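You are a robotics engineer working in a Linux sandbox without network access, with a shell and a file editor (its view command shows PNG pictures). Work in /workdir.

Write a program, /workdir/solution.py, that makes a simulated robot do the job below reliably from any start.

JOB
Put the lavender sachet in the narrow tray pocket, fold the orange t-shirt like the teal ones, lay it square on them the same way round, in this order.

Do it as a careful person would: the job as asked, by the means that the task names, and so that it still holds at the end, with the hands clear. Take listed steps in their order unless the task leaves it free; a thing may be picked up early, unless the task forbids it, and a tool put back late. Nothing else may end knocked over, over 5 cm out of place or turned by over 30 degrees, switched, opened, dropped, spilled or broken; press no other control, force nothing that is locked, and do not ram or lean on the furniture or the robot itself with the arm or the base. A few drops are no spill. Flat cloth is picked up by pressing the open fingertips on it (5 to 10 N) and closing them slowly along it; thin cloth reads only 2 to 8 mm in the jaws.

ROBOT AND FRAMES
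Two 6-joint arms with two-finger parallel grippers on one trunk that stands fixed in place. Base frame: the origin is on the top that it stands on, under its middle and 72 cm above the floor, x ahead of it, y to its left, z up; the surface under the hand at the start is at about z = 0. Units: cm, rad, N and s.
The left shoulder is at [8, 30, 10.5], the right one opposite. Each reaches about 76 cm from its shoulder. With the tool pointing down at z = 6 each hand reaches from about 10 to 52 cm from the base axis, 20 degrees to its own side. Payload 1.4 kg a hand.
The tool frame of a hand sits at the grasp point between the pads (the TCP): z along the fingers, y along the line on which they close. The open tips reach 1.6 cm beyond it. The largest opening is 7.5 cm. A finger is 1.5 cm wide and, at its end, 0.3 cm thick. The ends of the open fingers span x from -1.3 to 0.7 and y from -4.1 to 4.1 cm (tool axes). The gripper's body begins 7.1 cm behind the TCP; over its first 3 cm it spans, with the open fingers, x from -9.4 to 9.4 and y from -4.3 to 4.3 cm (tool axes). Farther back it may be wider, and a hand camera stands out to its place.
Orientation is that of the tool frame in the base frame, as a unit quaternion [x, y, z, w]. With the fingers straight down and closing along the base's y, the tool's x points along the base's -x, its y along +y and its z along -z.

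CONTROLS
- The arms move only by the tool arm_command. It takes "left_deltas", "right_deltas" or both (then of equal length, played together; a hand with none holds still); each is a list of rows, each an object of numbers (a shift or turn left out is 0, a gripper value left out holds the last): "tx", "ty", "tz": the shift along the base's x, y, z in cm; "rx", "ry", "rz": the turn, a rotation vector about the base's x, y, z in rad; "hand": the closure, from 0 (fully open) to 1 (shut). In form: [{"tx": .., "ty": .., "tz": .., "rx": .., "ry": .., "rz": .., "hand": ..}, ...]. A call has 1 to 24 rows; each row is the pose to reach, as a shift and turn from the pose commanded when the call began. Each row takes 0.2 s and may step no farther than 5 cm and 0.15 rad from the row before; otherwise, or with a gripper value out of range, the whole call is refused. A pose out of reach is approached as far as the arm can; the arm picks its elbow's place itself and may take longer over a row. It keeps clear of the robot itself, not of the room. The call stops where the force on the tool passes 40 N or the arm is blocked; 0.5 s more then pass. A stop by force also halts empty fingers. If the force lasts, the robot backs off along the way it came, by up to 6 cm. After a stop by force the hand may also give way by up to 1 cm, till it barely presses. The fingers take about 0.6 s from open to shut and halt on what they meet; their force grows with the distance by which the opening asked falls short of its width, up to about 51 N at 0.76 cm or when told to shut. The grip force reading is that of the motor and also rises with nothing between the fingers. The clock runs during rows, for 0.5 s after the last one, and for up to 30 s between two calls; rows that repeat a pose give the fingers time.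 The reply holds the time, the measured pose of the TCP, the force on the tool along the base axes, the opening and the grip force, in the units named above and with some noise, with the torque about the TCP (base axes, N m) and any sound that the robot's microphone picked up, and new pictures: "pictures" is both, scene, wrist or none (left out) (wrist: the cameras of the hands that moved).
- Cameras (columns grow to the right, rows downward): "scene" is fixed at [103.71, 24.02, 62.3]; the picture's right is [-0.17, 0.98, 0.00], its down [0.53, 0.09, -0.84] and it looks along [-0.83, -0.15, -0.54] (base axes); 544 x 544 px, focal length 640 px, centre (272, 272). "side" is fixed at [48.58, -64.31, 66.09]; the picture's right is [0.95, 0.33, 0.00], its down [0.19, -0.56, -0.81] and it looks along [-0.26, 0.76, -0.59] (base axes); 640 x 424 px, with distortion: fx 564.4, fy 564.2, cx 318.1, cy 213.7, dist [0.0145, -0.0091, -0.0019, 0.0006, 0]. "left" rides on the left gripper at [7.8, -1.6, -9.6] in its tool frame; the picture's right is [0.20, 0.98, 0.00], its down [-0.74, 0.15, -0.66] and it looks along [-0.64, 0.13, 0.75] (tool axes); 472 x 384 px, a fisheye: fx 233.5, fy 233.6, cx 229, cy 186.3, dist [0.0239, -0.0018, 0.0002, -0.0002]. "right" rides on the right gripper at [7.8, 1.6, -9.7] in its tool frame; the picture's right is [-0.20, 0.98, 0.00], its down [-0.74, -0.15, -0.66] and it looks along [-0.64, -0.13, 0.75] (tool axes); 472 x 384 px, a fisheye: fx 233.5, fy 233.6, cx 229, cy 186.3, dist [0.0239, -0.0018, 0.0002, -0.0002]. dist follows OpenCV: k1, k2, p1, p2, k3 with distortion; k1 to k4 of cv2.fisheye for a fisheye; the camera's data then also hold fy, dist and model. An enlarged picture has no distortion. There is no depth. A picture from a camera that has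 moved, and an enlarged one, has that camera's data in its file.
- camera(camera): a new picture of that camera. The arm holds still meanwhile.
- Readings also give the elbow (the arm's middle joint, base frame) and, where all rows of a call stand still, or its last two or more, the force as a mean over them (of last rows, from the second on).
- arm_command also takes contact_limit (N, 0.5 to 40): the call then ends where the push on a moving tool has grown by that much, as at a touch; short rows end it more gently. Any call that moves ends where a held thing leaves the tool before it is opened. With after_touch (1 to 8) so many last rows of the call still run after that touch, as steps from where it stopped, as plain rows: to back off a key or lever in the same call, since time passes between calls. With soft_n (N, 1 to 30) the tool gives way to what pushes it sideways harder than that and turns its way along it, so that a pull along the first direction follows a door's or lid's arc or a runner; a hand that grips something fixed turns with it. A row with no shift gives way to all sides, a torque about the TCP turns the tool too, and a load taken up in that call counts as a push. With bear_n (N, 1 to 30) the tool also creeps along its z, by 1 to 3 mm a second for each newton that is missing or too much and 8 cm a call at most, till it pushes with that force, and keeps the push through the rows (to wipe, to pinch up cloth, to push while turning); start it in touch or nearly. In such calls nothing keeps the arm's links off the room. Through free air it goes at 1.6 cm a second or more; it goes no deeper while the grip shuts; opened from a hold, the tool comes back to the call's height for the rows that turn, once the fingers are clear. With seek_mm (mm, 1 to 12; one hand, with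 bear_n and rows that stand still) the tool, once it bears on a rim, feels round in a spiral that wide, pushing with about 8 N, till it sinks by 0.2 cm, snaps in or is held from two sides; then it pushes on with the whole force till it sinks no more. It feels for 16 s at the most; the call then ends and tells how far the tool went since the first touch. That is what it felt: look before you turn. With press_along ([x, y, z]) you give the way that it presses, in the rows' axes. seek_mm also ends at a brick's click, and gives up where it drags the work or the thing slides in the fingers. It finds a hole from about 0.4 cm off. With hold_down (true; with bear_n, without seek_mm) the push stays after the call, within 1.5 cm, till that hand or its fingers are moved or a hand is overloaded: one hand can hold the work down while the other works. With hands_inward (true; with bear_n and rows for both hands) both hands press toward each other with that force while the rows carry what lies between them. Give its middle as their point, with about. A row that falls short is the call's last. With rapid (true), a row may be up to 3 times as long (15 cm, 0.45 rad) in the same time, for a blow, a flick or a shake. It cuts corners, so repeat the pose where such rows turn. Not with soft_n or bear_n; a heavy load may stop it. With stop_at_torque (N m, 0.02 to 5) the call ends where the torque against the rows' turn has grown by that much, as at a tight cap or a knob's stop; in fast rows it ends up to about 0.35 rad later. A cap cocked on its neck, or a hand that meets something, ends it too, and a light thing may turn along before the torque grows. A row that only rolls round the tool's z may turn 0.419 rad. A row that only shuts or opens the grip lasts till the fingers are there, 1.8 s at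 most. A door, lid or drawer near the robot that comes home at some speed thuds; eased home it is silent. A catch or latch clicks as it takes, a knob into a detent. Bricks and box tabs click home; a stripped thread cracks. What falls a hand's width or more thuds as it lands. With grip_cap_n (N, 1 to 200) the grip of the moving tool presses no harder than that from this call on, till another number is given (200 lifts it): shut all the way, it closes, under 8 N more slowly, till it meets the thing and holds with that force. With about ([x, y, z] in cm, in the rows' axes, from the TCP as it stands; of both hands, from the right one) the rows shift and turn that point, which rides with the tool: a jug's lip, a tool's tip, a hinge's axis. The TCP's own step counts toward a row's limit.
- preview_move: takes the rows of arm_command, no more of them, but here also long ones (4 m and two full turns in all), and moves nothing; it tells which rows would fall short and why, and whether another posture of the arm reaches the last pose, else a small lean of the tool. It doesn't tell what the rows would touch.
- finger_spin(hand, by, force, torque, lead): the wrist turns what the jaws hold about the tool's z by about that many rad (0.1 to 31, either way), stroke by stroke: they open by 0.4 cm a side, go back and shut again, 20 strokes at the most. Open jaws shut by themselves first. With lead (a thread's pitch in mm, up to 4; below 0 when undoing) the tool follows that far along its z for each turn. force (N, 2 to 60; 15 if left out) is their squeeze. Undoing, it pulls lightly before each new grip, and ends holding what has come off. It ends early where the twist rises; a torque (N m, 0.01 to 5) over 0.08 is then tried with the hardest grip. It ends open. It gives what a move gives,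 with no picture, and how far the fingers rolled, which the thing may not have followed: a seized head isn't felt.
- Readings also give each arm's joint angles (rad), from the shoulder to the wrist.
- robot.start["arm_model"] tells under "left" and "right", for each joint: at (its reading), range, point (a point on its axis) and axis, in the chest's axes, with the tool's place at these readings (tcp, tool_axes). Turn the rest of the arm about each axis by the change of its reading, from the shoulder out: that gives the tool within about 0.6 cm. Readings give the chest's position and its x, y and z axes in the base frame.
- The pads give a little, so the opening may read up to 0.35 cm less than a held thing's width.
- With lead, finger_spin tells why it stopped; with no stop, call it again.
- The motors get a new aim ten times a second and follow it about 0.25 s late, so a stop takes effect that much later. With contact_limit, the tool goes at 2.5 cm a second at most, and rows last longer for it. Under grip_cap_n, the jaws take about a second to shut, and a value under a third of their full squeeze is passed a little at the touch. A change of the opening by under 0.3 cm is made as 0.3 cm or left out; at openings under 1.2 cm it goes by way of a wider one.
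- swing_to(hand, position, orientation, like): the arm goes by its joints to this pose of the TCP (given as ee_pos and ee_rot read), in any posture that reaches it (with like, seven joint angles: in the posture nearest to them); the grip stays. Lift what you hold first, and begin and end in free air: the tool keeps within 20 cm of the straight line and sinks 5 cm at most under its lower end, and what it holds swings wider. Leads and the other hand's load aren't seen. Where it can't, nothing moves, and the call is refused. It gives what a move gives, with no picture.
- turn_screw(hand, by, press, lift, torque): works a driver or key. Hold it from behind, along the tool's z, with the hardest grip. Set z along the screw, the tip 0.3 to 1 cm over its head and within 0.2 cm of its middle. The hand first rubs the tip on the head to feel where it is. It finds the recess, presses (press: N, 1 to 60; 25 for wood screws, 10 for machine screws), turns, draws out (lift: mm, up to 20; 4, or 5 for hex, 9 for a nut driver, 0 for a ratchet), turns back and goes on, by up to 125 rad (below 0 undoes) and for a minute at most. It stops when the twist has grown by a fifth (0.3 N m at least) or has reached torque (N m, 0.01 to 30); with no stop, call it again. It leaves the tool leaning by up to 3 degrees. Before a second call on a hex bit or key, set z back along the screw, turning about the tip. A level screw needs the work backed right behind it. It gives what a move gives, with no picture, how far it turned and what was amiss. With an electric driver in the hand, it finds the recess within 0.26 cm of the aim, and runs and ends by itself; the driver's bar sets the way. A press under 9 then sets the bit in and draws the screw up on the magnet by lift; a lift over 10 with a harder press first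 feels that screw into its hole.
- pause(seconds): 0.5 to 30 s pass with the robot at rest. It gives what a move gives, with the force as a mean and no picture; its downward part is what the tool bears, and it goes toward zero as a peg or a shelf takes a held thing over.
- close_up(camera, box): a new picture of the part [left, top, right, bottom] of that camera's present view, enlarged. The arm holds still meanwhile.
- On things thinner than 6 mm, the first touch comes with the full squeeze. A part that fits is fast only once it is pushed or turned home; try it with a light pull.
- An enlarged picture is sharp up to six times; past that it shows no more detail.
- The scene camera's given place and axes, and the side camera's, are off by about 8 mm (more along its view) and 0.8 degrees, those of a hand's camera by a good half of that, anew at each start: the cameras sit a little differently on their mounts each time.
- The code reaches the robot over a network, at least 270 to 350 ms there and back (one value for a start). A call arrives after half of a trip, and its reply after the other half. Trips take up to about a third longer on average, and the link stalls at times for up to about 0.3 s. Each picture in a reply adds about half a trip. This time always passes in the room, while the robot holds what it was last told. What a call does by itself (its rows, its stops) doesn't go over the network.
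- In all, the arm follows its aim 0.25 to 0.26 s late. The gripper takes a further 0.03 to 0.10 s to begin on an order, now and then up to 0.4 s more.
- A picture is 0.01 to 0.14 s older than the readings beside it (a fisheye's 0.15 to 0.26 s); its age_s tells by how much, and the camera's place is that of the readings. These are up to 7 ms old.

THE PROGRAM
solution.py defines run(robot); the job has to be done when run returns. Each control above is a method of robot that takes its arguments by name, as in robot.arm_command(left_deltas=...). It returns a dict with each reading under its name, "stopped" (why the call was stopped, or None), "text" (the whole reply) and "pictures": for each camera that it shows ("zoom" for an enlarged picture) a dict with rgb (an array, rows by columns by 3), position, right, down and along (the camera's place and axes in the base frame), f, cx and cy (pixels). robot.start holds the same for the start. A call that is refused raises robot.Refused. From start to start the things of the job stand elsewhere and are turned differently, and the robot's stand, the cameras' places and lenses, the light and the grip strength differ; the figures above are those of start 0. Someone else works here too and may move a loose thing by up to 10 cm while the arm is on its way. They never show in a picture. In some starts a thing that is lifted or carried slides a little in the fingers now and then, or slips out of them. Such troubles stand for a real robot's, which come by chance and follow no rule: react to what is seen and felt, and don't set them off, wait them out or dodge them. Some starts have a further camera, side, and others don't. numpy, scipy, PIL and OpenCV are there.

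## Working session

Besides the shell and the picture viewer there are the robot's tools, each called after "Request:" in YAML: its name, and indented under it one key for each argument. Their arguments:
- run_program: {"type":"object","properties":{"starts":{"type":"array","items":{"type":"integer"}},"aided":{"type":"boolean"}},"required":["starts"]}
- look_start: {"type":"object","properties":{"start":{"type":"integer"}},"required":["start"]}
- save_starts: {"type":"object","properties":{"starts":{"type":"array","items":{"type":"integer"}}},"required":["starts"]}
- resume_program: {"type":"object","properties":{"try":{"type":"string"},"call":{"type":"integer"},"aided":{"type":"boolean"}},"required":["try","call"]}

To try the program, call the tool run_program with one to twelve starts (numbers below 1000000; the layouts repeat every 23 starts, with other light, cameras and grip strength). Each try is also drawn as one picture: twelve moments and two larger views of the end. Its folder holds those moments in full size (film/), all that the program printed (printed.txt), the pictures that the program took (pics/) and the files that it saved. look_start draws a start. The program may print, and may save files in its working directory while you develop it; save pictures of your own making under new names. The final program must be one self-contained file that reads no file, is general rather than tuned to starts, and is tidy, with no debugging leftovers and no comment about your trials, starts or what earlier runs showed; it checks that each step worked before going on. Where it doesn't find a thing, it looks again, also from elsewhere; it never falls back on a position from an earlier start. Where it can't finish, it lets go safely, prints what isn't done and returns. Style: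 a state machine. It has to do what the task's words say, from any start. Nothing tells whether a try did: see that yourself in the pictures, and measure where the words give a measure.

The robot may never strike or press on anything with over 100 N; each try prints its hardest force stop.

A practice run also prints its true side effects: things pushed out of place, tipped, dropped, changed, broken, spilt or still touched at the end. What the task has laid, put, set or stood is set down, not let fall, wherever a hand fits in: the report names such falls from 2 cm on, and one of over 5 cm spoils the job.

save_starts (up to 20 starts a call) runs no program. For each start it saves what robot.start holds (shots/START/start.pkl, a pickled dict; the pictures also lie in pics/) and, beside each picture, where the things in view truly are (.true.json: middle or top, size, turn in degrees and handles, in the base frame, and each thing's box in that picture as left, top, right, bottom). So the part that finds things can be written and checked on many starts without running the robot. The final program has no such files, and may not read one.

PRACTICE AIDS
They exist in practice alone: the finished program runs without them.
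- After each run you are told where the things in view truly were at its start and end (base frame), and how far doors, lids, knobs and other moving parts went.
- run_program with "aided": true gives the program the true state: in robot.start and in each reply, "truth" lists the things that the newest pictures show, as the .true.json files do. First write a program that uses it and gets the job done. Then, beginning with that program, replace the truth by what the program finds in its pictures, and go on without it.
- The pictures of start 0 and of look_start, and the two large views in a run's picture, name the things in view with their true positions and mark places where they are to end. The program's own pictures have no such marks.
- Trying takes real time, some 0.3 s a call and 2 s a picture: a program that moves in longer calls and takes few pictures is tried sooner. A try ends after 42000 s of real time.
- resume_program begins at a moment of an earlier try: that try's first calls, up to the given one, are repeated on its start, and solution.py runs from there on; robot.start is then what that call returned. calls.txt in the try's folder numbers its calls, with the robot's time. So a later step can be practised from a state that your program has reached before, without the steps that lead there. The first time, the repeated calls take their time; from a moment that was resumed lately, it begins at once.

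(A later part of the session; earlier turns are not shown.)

```bash
cd /workdir; cat src/c_see.py
```

```text
# ---------------------------------------------------------------- vision

SCALE = 5
CORNER = np.array([0.0, -60.0])
GRID = CORNER + np.moveaxis(np.mgrid[:76 * SCALE, :124 * SCALE], 0, -1) / SCALE


def project(picture, points):
    """Pixels of base-frame points."""
    d = (points - picture['position']).astype(np.float32)
    x, y, z = (d @ np.float32(picture[axis]) for axis in ('right', 'down', 'along'))
    if picture.get('model') == 'fisheye':
        r, k = np.hypot(x, y), picture['dist']
        t = np.arctan2(r, z)
        scale = t * (1 + k[0] * t ** 2 + k[1] * t ** 4) / np.maximum(r, 1e-6)
    else:
        scale = 1 / np.maximum(z, 1e-3)
    return np.stack([picture['cx'] + picture['f'] * scale * x, picture['cy'] + picture['f'] * scale * y], -1).astype(np.float32)


def disc(radius):
    return cv2.getStructuringElement(cv2.MORPH_ELLIPSE, (2 * radius + 1,) * 2)


def opened(mask, radius):
    return cv2.morphologyEx(mask.astype(np.uint8), cv2.MORPH_OPEN, disc(radius)) > 0


def closed(mask, radius):
    return cv2.morphologyEx(mask.astype(np.uint8), cv2.MORPH_CLOSE, disc(radius)) > 0


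def grown(mask, radius):
    return cv2.dilate(mask.astype(np.uint8), disc(radius)) > 0


def largest(mask):
    count, labels, stats, _ = cv2.connectedComponentsWithStats(mask.astype(np.uint8))
    return labels == 1 + stats[1:, cv2.CC_STAT_AREA].argmax() if count > 1 else np.zeros(mask.shape, bool)


def area(mask):
    return mask.sum() / SCALE ** 2


def mount_error(picture, p, R, opening):
    """How far a hand's camera sits from its reading, in tool axes, judged by the fingertips. None if they don't show."""
    depth, across = np.mgrid[-30:31, -20:21] * 0.05
    width, weight = 0.14 + 0.27 * np.maximum(depth, 0), 1 / (0.6 + abs(depth))
    finger = weight * ((depth > 0) & (abs(across) < width - 0.05))
    around = weight * ((depth > -0.45) & (abs(across) < width + 0.4) & ((depth < -0.05) | (abs(across) > width + 0.05)))
    wedge = np.float32(around / around.sum() - finger / finger.sum())
    brightness = np.log(np.float32(picture['rgb'][..., 0]) + 25)
    camera = R.T @ (picture['position'] - p)
    z, y = np.mgrid[3.6:-4:-0.05, -3:3:0.05]
    normal, offset, inner = 0.02 * np.eye(3), np.zeros(3), np.s_[:-35, 22:-22]
    for side in (-1, 1):
        tip = np.array([0.3, side * (opening / 2 + 0.2), 0.0])
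        plane = tip + np.stack([0 * z, y, z], -1)
        patch = cv2.remap(brightness, project(picture, p + plane @ R.T), None, cv2.INTER_LINEAR)
        score = cv2.filter2D(patch, -1, wedge)[inner]
        best = np.unravel_index(score.argmax(), score.shape)
        if score[best] < 0.25:
            return None
        ray = unit(plane[inner][best] - camera)
        across_ray = np.eye(3) - np.outer(ray, ray)
        normal, offset = normal + across_ray, offset + across_ray @ (tip - camera)
    error = np.linalg.solve(normal, offset)
    return error if norm(error) < 2.5 else None


class View:
    """A picture redrawn from above on the level plane at height z. A hand's view is truest under its fingertips."""

    def __init__(self, picture, z, fingertips=None):
        self.camera, self.z = picture['position'], z
        pixels = project(picture, np.dstack([GRID, np.full(GRID.shape[:2], z)]))
        self.seen = ((pixels > 1) & (pixels < np.array(picture['rgb'].shape[1::-1]) - 2)).all(-1)
        self.distance = np.full(GRID.shape[:2], 15.0)
        if fingertips is not None:
            self.distance = norm(GRID - fingertips[:2])
            self.seen &= (self.distance < 30) & (norm(pixels - [picture['cx'], picture['cy']]) < 1.05 * picture['f'])
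        smooth = cv2.GaussianBlur(np.float32(picture['rgb']) / 255, (0, 0), 0.7)
        self.rgb = cv2.remap(smooth, pixels, None, cv2.INTER_LINEAR)
        self.light, self.red, self.yellow = np.moveaxis(cv2.cvtColor(self.rgb, cv2.COLOR_RGB2Lab), -1, 0)
        self.warm = self.seen & (self.yellow > 6) & (self.light > 20) & (self.red > -10)

    def patch(self, colour, least_area):
        """The largest patch in which `colour` is positive, or None."""
        mask = largest(closed(opened(self.seen & (colour > 0), 1), 5))
        return ndimage.binary_fill_holes(mask) if area(mask) > least_area else None

    def sachet(self):
        """Frame along the lavender sachet, or None."""
        wood = np.median(self.yellow[self.warm]) if self.warm.any() else 20.0
        purple = np.minimum(self.red - 5, 0.5 * self.red - self.yellow - 12)
        core = self.patch(purple, 5)
        if core is None:
            return None
        cool = np.minimum(0.3 * (wood - 20), 3) + 0.3 * self.red - self.yellow
        mask = self.patch(np.where(grown(core, 12), np.minimum(cool, self.red - 2), -1), 12)
        if mask is None or area(mask) > 60:
            return None
        centre, (a, b), degrees = cv2.minAreaRect(np.float32(GRID[opened(mask, 2)]))
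        return Frame(centre, heading(math.radians(degrees + 90 * (a < b))))

    def pile(self):
        """Frame at the middle of the teal pile's far edge, pointing away from the robot, or None."""
        mask = self.patch(-self.red - 0.2 * self.yellow - 7, 80)
        if mask is None:
            return None
        points = GRID[mask]
        cut = grown(~self.seen, 2)[mask]
        frame = Frame(points.mean(0), [1, 0])
        for _ in range(3):
            s, t = frame.s(points), frame.t(points)
            far = np.median([s[abs(t - lane) < 0.3].max(initial=-99) for lane in np.arange(-4, 4.1, 0.5)])
            rows = [(row - far, abs(s - row) < 0.25) for row in far - np.arange(3.5, 20.0, 0.5)]
            middles = [(row, (t[on].max() + t[on].min()) / 2) for row, on in rows
                       if on.any() and not cut[on].any() and np.ptp(t[on]) > 14]
            if len(middles) < 8:
                return None
            slope, offset = np.polyfit(*np.transpose(middles), 1)
            frame = Frame(frame.point(far, offset), frame.along + slope * frame.across)
        return frame

    def pocket(self, guess):
        """Frame across the tray's pocket, fitted to its two long walls, or None. Their tops are lighter than their insides."""
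        s, t = np.mgrid[-6:6.01:0.1, -9:9.01:0.4]
        light = np.float32(np.where(self.seen, np.log(self.light + 8), np.nan))
        width, best, found = 58, 0.1, None
        shifts = s[width // 2 + 2:-width // 2 - 2, 0]
        for swerve in np.arange(-0.15, 0.151, 0.01):
            frame = Frame(guess.origin, guess.along + swerve * guess.across)
            cells = (frame.point(s[..., None], t[..., None]) - CORNER) * SCALE
            patch = cv2.remap(light, np.float32(cells[..., ::-1]), None, cv2.INTER_LINEAR)
            rise = np.nan_to_num(np.clip(patch[4:] - patch[:-4], -0.15, 0.15)).mean(1)
            near, far = -rise[:-width], rise[width:]
            score = np.minimum(near + far, 3 * np.minimum(near, far) + 0.05) * (abs(shifts) < 2.2)
            if score.max() > best:
                best, found = score.max(), Frame(frame.point(shifts[score.argmax()]), frame.along)
        return found

    def table_edge(self, y):
        """The x at which the table top ends around this y, or else the farthest x in sight."""
        strip = abs(GRID[0, :, 1] - y) < 14
        light, seen = np.log(self.light[:, strip] + 5), self.seen[:, strip]
        for row in range(47 * SCALE, len(GRID) - SCALE):
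            columns = seen[row + SCALE]
            if columns.sum() < 3 * SCALE:
                break
            before, after = np.median(light[row - 6:row, columns], 0), light[row + 1:row + SCALE, columns].max(0)
            if np.median(before - after) > 0.1:
                break
        return GRID[row, 0, 0]

    def shirt(self, table):
        """Mask of the orange shirt, or None if it can't be told from the wood. `table` masks the open table."""
        if area(self.warm & table) < 60:
            return None
        bright = np.percentile(self.light[self.warm & table], 70)
        clipped = np.clip(2 * np.mean(self.rgb[self.warm & table, 0] > 0.99) - 0.7, 0, 1)
        tone = cv2.GaussianBlur((1 - 0.8 * clipped) * self.red + (0.15 + 0.65 * clipped) * self.yellow, (0, 0), 0.8)
        values = tone[self.warm & table & (self.light > 0.65 * bright)]
        wood, orange = np.percentile(values, [8, 98])
        for _ in range(6):
            limit = wood + max(0.42 * (orange - wood), 5.5)
            if area(values > limit) < 8:
                return None
            wood, orange = np.median(values[values <= limit]), np.median(values[values > limit])
        limit += 0.22 * clipped * (orange - wood)
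        sure = opened(self.warm & (self.light > np.where(table, 0.25, 0.72) * bright) & (tone > limit), 1)
        sure &= largest(grown(sure & table, 6)) | ~table
        # Glare gives cloth and wood the same colour; there the cloth's shadow line decides.
        glare = self.rgb[..., 0] > 0.955 * np.percentile(self.rgb[..., 0][self.warm], 99.8)
        doubtful = grown(sure, 2) | (self.warm & grown(glare, 2) & grown(sure, 18))
        markers = np.where(sure, 2, np.where(doubtful, 0, 1)).astype(np.int32)
        cv2.watershed((self.rgb * 255).astype(np.uint8), markers)
        return ndimage.binary_fill_holes(largest(opened(closed(markers == 2, 2), 2)))


class Outline:
    """The shirt's outline, pieced together from the views taken since it was last touched."""

    def __init__(self):
        self.cloth, self.distance = np.zeros(GRID.shape[:2], bool), np.full(GRID.shape[:2], np.inf)

    def add(self, view, table):
        cloth = view.shirt(table)
        if cloth is None:
            return
        known = cloth | (view.seen & ~grown(table & opened(~view.warm, 2), 2))
        better = known & (view.distance <= self.distance)
        self.cloth[better], self.distance[better] = cloth[better], view.distance[better]

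    def rim(self, wanted):
        """The best seen of the outline's points for which `wanted` holds."""
        bare = ~self.cloth & np.isfinite(self.distance)
        rim = largest(opened(self.cloth, 2)) & grown(opened(bare, 2), 2)
        points, distance = GRID[rim], self.distance[rim]
        keep = wanted(points)
        return points[keep & (distance < distance[keep].min() + 9)] if keep.any() else points[keep]

    def corner(self, outward, near, radius):
        """The point within `radius` of `near` that lies farthest outward, or None."""
        points = self.rim(lambda p: norm(p - near) < radius)
        if len(points) < 10:
            return None
        reach = points @ outward
        return points[reach > reach.max() - 0.25].mean(0)

    def edge(self, near, outward, reach=5.0, half=1.5):
        """Where the line through `near` leaves the cloth in the direction `outward`, or None."""
        frame = Frame(near, outward)
        points = self.rim(lambda p: frame.covers(p, (2 * reach, 2 * half)))
        lane = np.floor(frame.t(points) * 2.5)
        outermost = [frame.s(points[lane == i]).max() for i in np.unique(lane)]
        return frame.point(np.median(outermost)) if len(outermost) >= 2.5 * half else None

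    def middle(self, near=None, radius=4.0):
        """The middle of the cloth, or of its part around `near`."""
        points = GRID[largest(self.cloth)]
        if near is not None:
            points = points[norm(points - near) < radius]
        return points.mean(0) if len(points) else None


class Eyes:
    """Gives views from the newest pictures, with the cameras' places corrected by what has been seen."""

    def __init__(self, arms):
        self.arms, self.mount_errors, self.sightings = arms, {hand: [] for hand in HANDS}, []
        for hand in HANDS:
            self.hand_picture(hand)

    def picture(self, camera):
        picture = dict(self.arms.reading['pictures'][camera])
        for key in ('position', 'right', 'down', 'along'):
            picture[key] = np.array(picture[key], float)
        return picture

    def hand_picture(self, hand):
        picture, (p, R), errors = self.picture(hand), self.arms.pose(hand), self.mount_errors[hand]
        if self.arms.jaws[hand] > 2:
            error = mount_error(picture, p, R, self.arms.width(hand))
            if error is not None:
                errors.append(error)
        if errors:
            picture['position'] += R @ np.median(errors, 0)
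        return picture

    def hand(self, hand, z):
        return View(self.hand_picture(hand), z, self.arms.pose(hand)[0])

    def scene_turn(self, position):
        """The small turn of the scene camera that best explains where the hands found what it showed."""
        seen, found = ([unit(pair[k] - position) for pair in self.sightings] + list(0.15 * np.eye(3)) for k in (0, 1))
        return Rotation.align_vectors(found, seen)[0].as_matrix()

    def scene_picture(self):
        picture = self.picture('scene')
        self.scene_position = picture['position']
        correction = self.scene_turn(self.scene_position)
        for axis in ('right', 'down', 'along'):
            picture[axis] = correction @ picture[axis]
        return picture

    def scene(self, z):
        return View(self.scene_picture(), z)

    def calibrate(self, *pairs):
        """Takes pairs of a point as the scene camera showed it and as a hand's camera found it."""
        position = self.scene_position
        undo = self.scene_turn(position).T
        self.sightings += [(position + undo @ (seen - position), found) for seen, found in pairs if norm(seen - found) < 5]
```

```bash
cd /workdir; cat src/d_job.py
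```

```text
# ---------------------------------------------------------------- handling cloth

PILE, TRAY, POCKET_FLOOR = (22.9, 18.9, 4.8), (33.6, 24.0, 2.4), 0.6
SHIRT_LENGTH, CREASE = 42.0, 9.2
HOVER, THINNEST_HOLD = 4.8, 0.08
AHEAD = np.array([1.0, 0.0])


class Grip:
    """A corner or edge of the shirt and the way to take it: the inner finger lands `bite` from it, along `inward`."""

    def __init__(self, point, outward, inward, corner=False, offset=0.0, bite=3.3, opening=4.0, **attitude):
        self.point, self.outward, self.inward = point, unit(outward), unit(inward)
        self.corner, self.offset, self.bite, self.opening = corner, offset, bite, opening
        self.attitudes = attitudes(self.inward, **attitude)

    def inside(self, depth):
        return self.point + self.offset + depth * self.inward

    def middle(self):
        return self.inside(self.bite - self.opening / 2)

    def find(self, outline, reach):
        if self.corner:
            return outline.corner(self.outward, self.point, reach)
        return outline.edge(self.point, self.outward, reach)


class Handling:
    """Looking at the shirt, taking hold of it and letting it go."""

    def __init__(self, robot):
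        self.arms = Arms(robot)
        self.eyes = Eyes(self.arms)
        self.lane, self.table = 0.0, None

    def outline(self, *views):
        outline = Outline()
        for view in views:
            outline.add(view, self.table)
        return outline

    def parked(self, hand):
        p = [26, self.lane + SIDE[hand] * 26, 19]
        return To(p, tool(0.3 * azimuth(hand, p)))

    def park(self):
        """Takes the hands out of the scene camera's view, and a picture with it."""
        step = {hand: self.parked(hand) for hand in HANDS}
        if 'scene' not in self.arms.reading['pictures'] or any(norm(step[hand].p - self.arms.aim[hand][0]) > 0.1 for hand in HANDS):
            self.arms.move(step, look='scene')

    def overview(self, z=0.3):
        self.park()
        outline = self.outline(self.eyes.scene(z))
        if area(outline.cloth) < 100:
            raise Trouble('the shirt is not in sight')
        return outline

    def abreast(self, x, span, z, R=None, rows=1):
        """A step that holds the hands side by side over the lane."""
        places = {hand: [x, self.lane + SIDE[hand] * span / 2, z] for hand in HANDS}
        return {hand: To(p, R[hand] if R else tool(azimuth(hand, p)), rows=rows) for hand, p in places.items()}

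    def shifted(self, hands, level, up, jaws=None, rows=1):
        """A step that shifts hands from where they are now; `level` gives each hand's shift along the table."""
        return {hand: To(self.arms.aim[hand][0] + at(level(hand), up), None, jaws, rows) for hand in hands}

    def look_closely(self, hand, grip, z=0.2, reach=4.0):
        """Moves a grip to where the hand's camera sees it, if that is within `reach`."""
        found = grip.find(self.outline(self.eyes.hand(hand, z)), reach + 1)
        if found is not None and norm(found - grip.point) < reach:
            if grip.corner and reach <= 4.0:
                self.eyes.calibrate((at(grip.point, z), at(found, z)))
            grip.point = found

    def pinch_attitudes(self, grips):
        return self.arms.choose({hand: ([at(grip.middle(), z) for z in (-0.5, HOVER)], *grip.attitudes) for hand, grip in grips.items()})

    def pinch(self, grips):
        """Takes the grips, a dict by hand, pressing the open fingertips on the cloth and closing them along it."""
        arms, R = self.arms, self.pinch_attitudes(grips)
        for hand, grip in grips.items():
            grip.inward = unit(R[hand][:2, 1] * np.sign(R[hand][:2, 1] @ grip.inward))
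        empty = grips

        def step(z, opening=1.0, rows=1):
            return {hand: To(at(grip.middle(), z), R[hand], opening * grip.opening, rows) for hand, grip in empty.items()}

        for attempt in range(3):
            if attempt:
                arms.move(step(0.8, rows=4), step(HOVER), look='wrist')
            else:
                arms.move(step(HOVER + 3), step(HOVER), look='wrist')
            for hand, grip in empty.items():
                self.look_closely(hand, grip, reach=4.0 + 3 * attempt)
            self.shut(step(2.2, rows=2), step(-0.7, rows=3), step(-0.8), step(-1.1 - 0.3 * attempt, 0, 5), step(-0.9, 0, 2))
            empty = {hand: grip for hand, grip in grips.items() if arms.width(hand) < THINNEST_HOLD}
            if not empty:
                return
        raise Trouble('the fingers keep closing on nothing')

    def shut(self, *steps):
        """Plays steps that end with shut jaws; cloth that escapes a finger on the way doesn't end them."""
        try:
            self.arms.move(*steps)
        except Slipped:
            self.arms.move(steps[-1], steps[-1])

    def gather(self, grips, more_dip):
        """Takes a stack of layers by its sides: the inner fingers hold it down and the outer ones push its edges up to them."""
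        arms, R = self.arms, self.pinch_attitudes(grips)

        def step(closure, z, rows=1):
            poses = {}
            for hand, grip in grips.items():
                opening, leant = (1 - closure) * grip.opening, lean(R[hand], grip.inward, closure * more_dip)
                to_inner = leant[:, 1] * np.sign(leant[:2, 1] @ grip.inward) * opening / 2
                middle = grip.inside(grip.bite - 0.8 * closure) - to_inner[:2]
                poses[hand] = To(at(middle, z + abs(to_inner[2])), leant, opening, rows)
            return poses

        arms.move(step(0, HOVER + 3), step(0, HOVER), look='wrist')
        for hand, grip in grips.items():
            self.look_closely(hand, grip, 0.8)
        self.shut(step(0, 2.5, 2), step(0, -0.4, 3), step(0, -0.5), step(0.5, -0.5, 4), step(1, -0.3, 4), step(1, -0.2, 2))
        if min(map(arms.width, grips)) < THINNEST_HOLD:
            raise Trouble('the fingers missed the folded shirt')

    def swing_over(self, landings, count=6, stride=3.0):
        """Carries the hands in arcs to their landings, a dict of hand -> (position, orientation, height of the arc)."""
        steps = [{} for _ in range(count)]
        for hand, (p, R, height) in landings.items():
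            start, R_start = at(self.arms.aim[hand][0], 0.2), self.arms.aim[hand][1]
            for step, f in zip(steps, np.arange(1, count + 1) / count):
                level = start + (p - start) * (1 - math.cos(f * math.pi)) / 2
                z = start[2] + f * (p[2] - start[2]) + height * math.sin(f * math.pi)
                step[hand] = To(at(level, z), turn(f * turn_between(R_start, R)) @ R_start)
        self.carry(*steps, stride=stride)

    def carry(self, *steps, **options):
        """Moves with cloth in the hands, and checks that it stayed there."""
        holding = [hand for hand in HANDS if self.arms.jaws[hand] == 0]
        self.arms.move(*steps, **options)
        if any(self.arms.width(hand) < THINNEST_HOLD for hand in holding):
            raise Slipped('the cloth has left the fingers')

    def let_go(self, wipes):
        """Opens the hands and draws each along its wipe, which rolls out the pinched tuft, then lifts them."""
        def step(share, up, rows):
            return self.shifted(wipes, lambda hand: share * wipes[hand], up, 2.8, rows)

        self.arms.move(step(0.4, 0.1, 3), step(1.0, 0.3, 2), step(1.25, 7.0, 2))


# ---------------------------------------------------------------- the job

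Part = namedtuple('Part', 'stations held unfolded widest crease ahead bite z')


class Job(Handling):
    """The state machine. Each state looks, checks what came before, acts, and returns the next state."""

    MOST_VISITS = 10
    PARTS = (Part((4, 7), 7, 15.0, 11.6, 8.0, 0.0, 2.5, 1.3), Part((27, 30, 33), 30, 18.7, 12.2, 9.0, 1.5, 2.8, 1.7))

    def __init__(self, robot):
        super().__init__(robot)
        self.pile = self.shirt = None
        self.table_edge = self.length = 0.0
        self.visits, self.folds = Counter(), Counter()
        self.to_do = ['put the sachet in the pocket', 'fold the t-shirt', 'lay it on the pile']

    def run(self):
        state = self.survey
        while state and self.visits[state] < self.MOST_VISITS:
            self.visits[state] += 1
            try:
                state = state()
            except Trouble as trouble:
                print(f'{state.__name__}: {trouble}')
                state = self.recover(state)
        self.release_all()
        print('Not done: ' + '; '.join(self.to_do) if self.to_do else 'Done.')

    def done(self, task):
        self.to_do = [other for other in self.to_do if task not in other]

    def recover(self, state):
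        self.release_all()
        return self.take_first_sleeve if state == self.spread_by_sleeves else state

    def release_all(self):
        """Sets down what the hands hold and takes them out of the way."""
        arms = self.arms
        holding = [hand for hand in HANDS if arms.jaws[hand] < 2.5]
        try:
            if holding:
                arms.move({hand: To(at(arms.aim[hand][0], 2 + arms.space.height(arms.aim[hand][0][:2]))) for hand in holding})
                self.let_go({hand: np.zeros(2) for hand in holding})
            self.park()
        except Trouble as trouble:
            print(f'letting go: {trouble}')

    # ---- the pile and the sachet

    def survey(self):
        self.park()
        self.find_pile()
        self.find_pocket()
        self.lane = float(np.clip(self.pile.point(-8)[1] - 34, -17, 3))
        return self.stow_sachet

    def find_pile(self):
        """Finds the pile in the scene picture, then exactly with the left hand's camera."""
        seen = self.eyes.scene(3.8).pile()
        if seen is None:
            raise Trouble('the teal pile is not in sight')
        self.set_pile(Frame(seen.point(-1.5), seen.along))
        for _ in range(2):
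            self.arms.move({'left': To(at(self.pile.point(-5), 9), tool(angle(seen.along)), WIDE_OPEN)}, look='wrist')
            close = self.eyes.hand('left', 3.8).pile()
            if close is None:
                raise Trouble("the teal pile doesn't show from close by")
            shift = norm(close.origin - self.pile.origin)
            self.set_pile(Frame(close.point(0.4, -0.3), close.along + seen.along))
            if shift < 2.0:
                break

    def set_pile(self, pile):
        """Takes the frame at the pile's far edge; the tray and its pocket lie around it."""
        self.pile = pile
        middle, tray = (Frame(pile.point(ahead - PILE[0] / 2), pile.along) for ahead in (0.0, 3.2))
        self.pocket = Frame(pile.point(4.95), pile.along)
        self.arms.space.blocks = [(tray, TRAY), (middle, PILE)]
        self.beside_tray = (GRID[..., 0] > 9) & (tray.t(GRID) < -13) & (tray.t(GRID) > -80)

    def find_pocket(self):
        """Looks down into the pocket, with the hand turned as it will be with the sachet."""
        place = self.pocket.origin
        self.arms.move({'left': To(at(place, 9), tool(self.sachet_yaw(place, self.pocket.across)), WIDE_OPEN)},
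                       {'left': To(at(place, 6), rows=2)}, look='wrist')
        self.pocket = self.eyes.hand('left', TRAY[2]).pocket(self.pocket) or self.pocket

    def find_sachet(self):
        self.park()
        sachet = self.eyes.scene(1.3).sachet()
        for y in self.pile.origin[1] - np.array([0, 18, 36]):
            if sachet is None:
                self.arms.move({'left': To([42, y, 14], tool(azimuth('left', [42, y])), WIDE_OPEN)}, look='wrist')
                sachet = self.eyes.hand('left', 1.3).sachet()
        if sachet is None:
            raise Trouble('the sachet is not in sight')
        return sachet

    @staticmethod
    def sachet_yaw(xy, along):
        """The yaw at which the left hand closes across a sachet lying at xy."""
        return angle(along * np.sign(along @ heading(azimuth('left', xy) - 0.3)))

    def stow_sachet(self):
        arms, seen = self.arms, self.find_sachet()
        yaw = self.sachet_yaw(seen.origin, seen.along)
        hover = 4.2 + arms.space.height(seen.origin)
        arms.move({'left': To(at(seen.origin, 9), tool(yaw), WIDE_OPEN)}, {'left': To(at(seen.origin, hover))}, look='wrist')
        sachet = self.eyes.hand('left', 1.4).sachet()
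        if sachet is None or norm(sachet.origin - seen.origin) > 3.8 or abs(sachet.along @ seen.across) > 0.4:
            raise Trouble('the sachet is no longer where it was seen')
        self.eyes.calibrate((at(seen.origin, 1.3), at(sachet.origin, 1.3)))
        arms.move({'left': To(at(sachet.origin, hover - 0.5), rows=2)}, {'left': To(at(sachet.origin, 0.7), rows=4)})
        arms.move({'left': To(jaws=0)}, grip_cap_n=12)
        if not 3.0 < arms.width('left') < 4.7:
            arms.move({'left': To(jaws=WIDE_OPEN, rows=3)}, {'left': To(at(sachet.origin, 9))})
            raise Trouble('the fingers missed the sachet')
        seated = min(arms.pose('left')[0][2], 1.5) + POCKET_FLOOR
        place, gate = self.pocket.origin, self.pocket.point(1.5, -11)
        final_yaw = self.sachet_yaw(place, self.pocket.across)
        arms.move({'left': To(at(sachet.origin, 4.4), rows=2)}, {'left': To(at(gate, 4.4), tool((yaw + final_yaw) / 2))},
                  {'left': To(at(place, 4.4), tool(final_yaw))}, stride=3.0)
        # A hand that stops too high has met a wall of the pocket.
        for shift in (0.0, 0.7, -0.7, 1.4, -1.4, 0.0):
            place = self.pocket.point(shift)
            arms.move({'left': To(at(arms.aim['left'][0], 4.4), rows=2)}, {'left': To(at(place, 4.4), rows=2)},
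                      {'left': To(at(place, 1.3), rows=5)}, {'left': To()})
            if arms.pose('left')[0][2] < max(seated, 1.7) + 0.55:
                break
        arms.move({'left': To(jaws=4.9, rows=3)}, {'left': To(at(place, 6.5), rows=4)}, {'left': To(jaws=WIDE_OPEN, rows=2)},
                  grip_cap_n=200, look='wrist')
        return self.check_sachet

    def check_sachet(self):
        sachet = self.eyes.hand('left', 1.7).sachet()
        if sachet is None or not self.pocket.covers(sachet.origin, (3.4, 16)) or abs(sachet.along @ self.pocket.along) > 0.45:
            return self.stow_sachet
        self.done('sachet')
        self.park()
        self.table_edge = self.eyes.scene(0.0).table_edge(self.lane) + 0.4
        self.table = self.beside_tray & (GRID[..., 0] < self.table_edge - 1.2)
        return self.take_first_sleeve

    # ---- spreading the shirt

    def take_first_sleeve(self):
        """Lifts the sleeve that sticks out of the heap toward the tray, which draws the other one out."""
        outline, outward = self.overview(), heading(1.9)
        corner = outline.corner(outward, outline.middle(), 25)
        if corner is None:
            raise Trouble('no sleeve shows')
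        middle = self.outline(self.eyes.scene(4.0)).middle()
        self.pinch({'left': Grip(corner, outward, unit(middle - corner) - outward, corner=True, bite=3.5, turned=[-1])})
        y = np.clip(corner[1] + 21, self.lane + 14, self.lane + 22)
        self.carry(self.shifted(['left'], lambda hand: np.zeros(2), 5.4, rows=2), {'left': To([32, y - 5, 16.5], tool(-0.6))},
                   {'left': To([33, y, 28.5], tool(-0.5))}, look='scene')
        return self.spread_by_sleeves

    def spread_by_sleeves(self):
        """Hangs the shirt between its sleeves and lays it down, the hem toward the robot."""
        around = self.arms.aim['left'][0][:2] - [3, 24]
        corner = self.outline(self.eyes.scene(0.3)).corner(heading(-1.9), around, 11)
        if corner is None:
            raise Trouble("the second sleeve doesn't show")
        self.pinch({'right': Grip(corner, heading(-2.2), heading(0.8), corner=True, bite=3.4, turned=[1])})
        far = min(55, self.table_edge - 3.5)
        self.carry(self.shifted(['right'], lambda hand: np.zeros(2), 5.4, rows=2),
                   self.abreast(28, 34, 30.5), self.abreast(24, 41, 38.5, rows=4))
        self.carry(self.abreast(30, 41, 27.5), self.abreast(far - 12, 41, 12.5), self.abreast(far, 41, 2.0))
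        self.let_go({hand: np.zeros(2) for hand in HANDS})
        return self.spread_by_hem

    @staticmethod
    def near_corners(outline):
        """The two corners of the shirt that are nearest the robot, and the frame between them."""
        frame = Frame(outline.middle(), AHEAD)
        for _ in range(2):
            corners = {hand: outline.corner(unit(SIDE[hand] * frame.across - 1.2 * frame.along), frame.origin, 40) for hand in HANDS}
            if any(corner is None for corner in corners.values()) or norm(corners['left'] - corners['right']) < 9:
                raise Trouble("the hem's corners don't show")
            frame = Frame((corners['left'] + corners['right']) / 2, left_of(corners['right'] - corners['left']))
        return corners, frame

    def measure(self, outline):
        """Sets the shirt's frame, from the middle of its hem to its collar, and its length."""
        corners, frame = self.near_corners(outline)
        points = GRID[largest(outline.cloth)]
        points = points[abs(frame.t(points)) < 13]
        collar = points[frame.s(points) > frame.s(points).max() - 3.5].mean(0)
        self.shirt = Frame(frame.origin, collar - frame.origin)
        self.length = np.percentile(self.shirt.s(points), 99.8)
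        return corners

    def spread_by_hem(self):
        """Hangs the shirt by the corners of its hem and draws it out on the table, the collar away from the robot."""
        corners, hem = self.near_corners(self.overview())
        self.pinch({hand: Grip(corners[hand], SIDE[hand] * hem.across - hem.along, 0.5 * hem.along - SIDE[hand] * hem.across,
                               corner=True, offset=0.7 * hem.along, turned=[SIDE[hand]]) for hand in HANDS})
        near, span = min(22, self.table_edge - SHIRT_LENGTH), 26.5
        ends = self.abreast(near, span, 1.4)
        R = self.arms.choose({hand: ([np.array(ends[hand].p)], *attitudes(0.2 * AHEAD - [0, SIDE[hand]], turned=[SIDE[hand]], firm=0.3))
                              for hand in HANDS})
        self.carry(self.shifted(HANDS, lambda hand: 2 * hem.along, 6.4, rows=2), self.abreast(near + 24, span, 28.5),
                   self.abreast(near + 41, span, 46), self.abreast(near + 43, span, 45, rows=3),
                   self.abreast(near + 36.5, span, 37.5), self.abreast(near + 18, span, 17.5),
                   self.abreast(near + 6, span, 5.5, R), self.abreast(near, span, 1.4, R, rows=3))
        self.let_go({hand: np.zeros(2) for hand in HANDS})
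        return self.check_flat

    def check_flat(self):
        outline = self.overview()
        corners = self.measure(outline)
        flat = self.length > SHIRT_LENGTH - 1.2 and norm(corners['left'] - corners['right']) > 26.5
        return self.fold_sides if flat or self.visits[self.spread_by_hem] >= 3 else self.spread_by_hem

    # ---- folding

    def half_width(self, outline, hand, stations):
        """How far the shirt reaches out on a hand's side, at most, at these distances from the hem."""
        outward = SIDE[hand] * self.shirt.across
        edges = [outline.edge(self.shirt.point(s) + 15 * outward, outward, reach=11) for s in stations]
        return max((SIDE[hand] * self.shirt.t(edge) for edge in edges if edge is not None), default=None)

    def fold_sides(self):
        """Folds in the next part of a side that still reaches out too far."""
        outline = self.overview(0.8)
        for hand in HANDS:
            for part in self.PARTS:
                reach = self.half_width(outline, hand, part.stations)
                if (reach or part.unfolded * (not self.folds[hand, part])) > part.widest and self.folds[hand, part] < 2:
                    self.folds[hand, part] += 1
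                    self.fold_part(hand, part, reach or part.unfolded)
                    return self.fold_sides
        return self.fold_in_half

    def fold_part(self, hand, part, reach):
        shirt, outward = self.shirt, SIDE[hand] * self.shirt.across
        grip = Grip(shirt.point(part.held) + reach * outward, outward, -outward, bite=part.bite, opening=part.bite + 0.8)
        self.pinch({hand: grip})
        held = grip.inside(grip.bite)
        landing = held - 2 * max((held - shirt.origin) @ outward - part.crease, 1.5) * outward + part.ahead * shirt.along
        height = max(3.2, 0.36 * norm(landing - grip.middle()))
        self.swing_over({hand: (at(landing, part.z), lean(self.arms.aim[hand][1], outward, 0.45), height)})
        self.let_go({hand: -2.5 * outward})

    def fold_in_half(self):
        """Takes both shoulders with the flaps under them and lays the collar on the hem."""
        self.measure(self.overview(0.5))
        shirt = self.shirt
        grips = {hand: Grip(shirt.point(self.length - 2.3, SIDE[hand] * 7.4), shirt.along, -shirt.along - 0.42 * SIDE[hand] * shirt.across,
                            offset=0.8 * SIDE[hand] * shirt.across, bite=4.0, opening=4.8, tilt=0.5, turned=[SIDE[hand]]) for hand in HANDS}
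        self.pinch(grips)
        self.swing_over({hand: (at(shirt.point(3.3, shirt.t(grip.middle())), 3.0), self.arms.aim[hand][1], 10.5)
                         for hand, grip in grips.items()}, count=8, stride=3.5)
        self.let_go({hand: -2.5 * shirt.along for hand in HANDS})
        return self.stack

    # ---- onto the pile

    DIP, MORE_DIP, BITE = 0.2, 0.25, 4.0

    def stack(self):
        """Lifts the folded shirt by the sides of its open end and lays it on the pile, the fold first."""
        arms, shirt = self.arms, self.shirt
        outline = self.overview(1.7)
        points = GRID[largest(outline.cloth)]
        near, far = np.percentile(shirt.s(points[abs(shirt.t(points)) < 7]), [0.5, 99])
        if far - near > 28:
            return self.fold_in_half
        self.done('fold')
        held = max(near + 5.5, 3.5)
        edges = {hand: outline.edge(shirt.point(held, SIDE[hand] * CREASE), SIDE[hand] * shirt.across) for hand in HANDS}
        if any(edge is None for edge in edges.values()):
            raise Trouble("the folded shirt's sides don't show")
        grips = {hand: Grip(edges[hand], SIDE[hand] * shirt.across, -SIDE[hand] * shirt.across, bite=self.BITE, opening=self.BITE + 1.5,
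                            dip=self.DIP, turned=[SIDE[hand]], firm=2.0) for hand in HANDS}
        self.gather(grips, self.MORE_DIP)
        start = Frame((grips['left'].point + grips['right'].point) / 2, shirt.along)
        end = Frame(self.pile.point(held - (near + far + PILE[0]) / 2), self.pile.along)
        half_span = norm(grips['left'].point - grips['right'].point) / 2 - self.BITE + 1.1
        hang, top = far - held, PILE[2]
        R_start = {hand: lean(arms.aim[hand][1], grip.inward, 0.65 - self.DIP - self.MORE_DIP) for hand, grip in grips.items()}
        R_end = {hand: turn([0, 0, angle(end.along) - angle(start.along)]) @ R for hand, R in R_start.items()}

        def step(frame, s, z, rows=1):
            R = R_start if frame is start else R_end
            return {hand: To(at(frame.point(s, SIDE[hand] * half_span), z), R[hand], rows=rows) for hand in HANDS}

        self.carry(step(start, 0.7, 4, 3), step(start, 0.45 * hang, 0.85 * hang), step(start, 0.85 * hang, top + hang + 3),
                   step(end, hang + 0.5, top + hang + 3), step(end, hang + 0.5, top + hang + 1.5, 3), stride=3.2, look='scene')
        self.carry(step(end, hang, top + hang - 0.5), step(end, hang - 6.5, top + hang - 5.5), step(end, 3.5, top + 5),
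                   step(end, 0, top + 1.0), step(end, 0, top + 0.7, 2), stride=2.2)

        def withdrawn(out, up, rows):
            return {hand: To(arms.aim[hand][0] + at(SIDE[hand] * out * end.across, up), None, 3.2, rows) for hand in HANDS}

        arms.move(withdrawn(1.5, 0.7, 4), withdrawn(5, 0.5, 4), withdrawn(6.5, 8, 2))
        return self.check_stack

    def check_stack(self):
        self.park()
        self.done('pile')
        return None


def run(robot):
    Job(robot).run()
```

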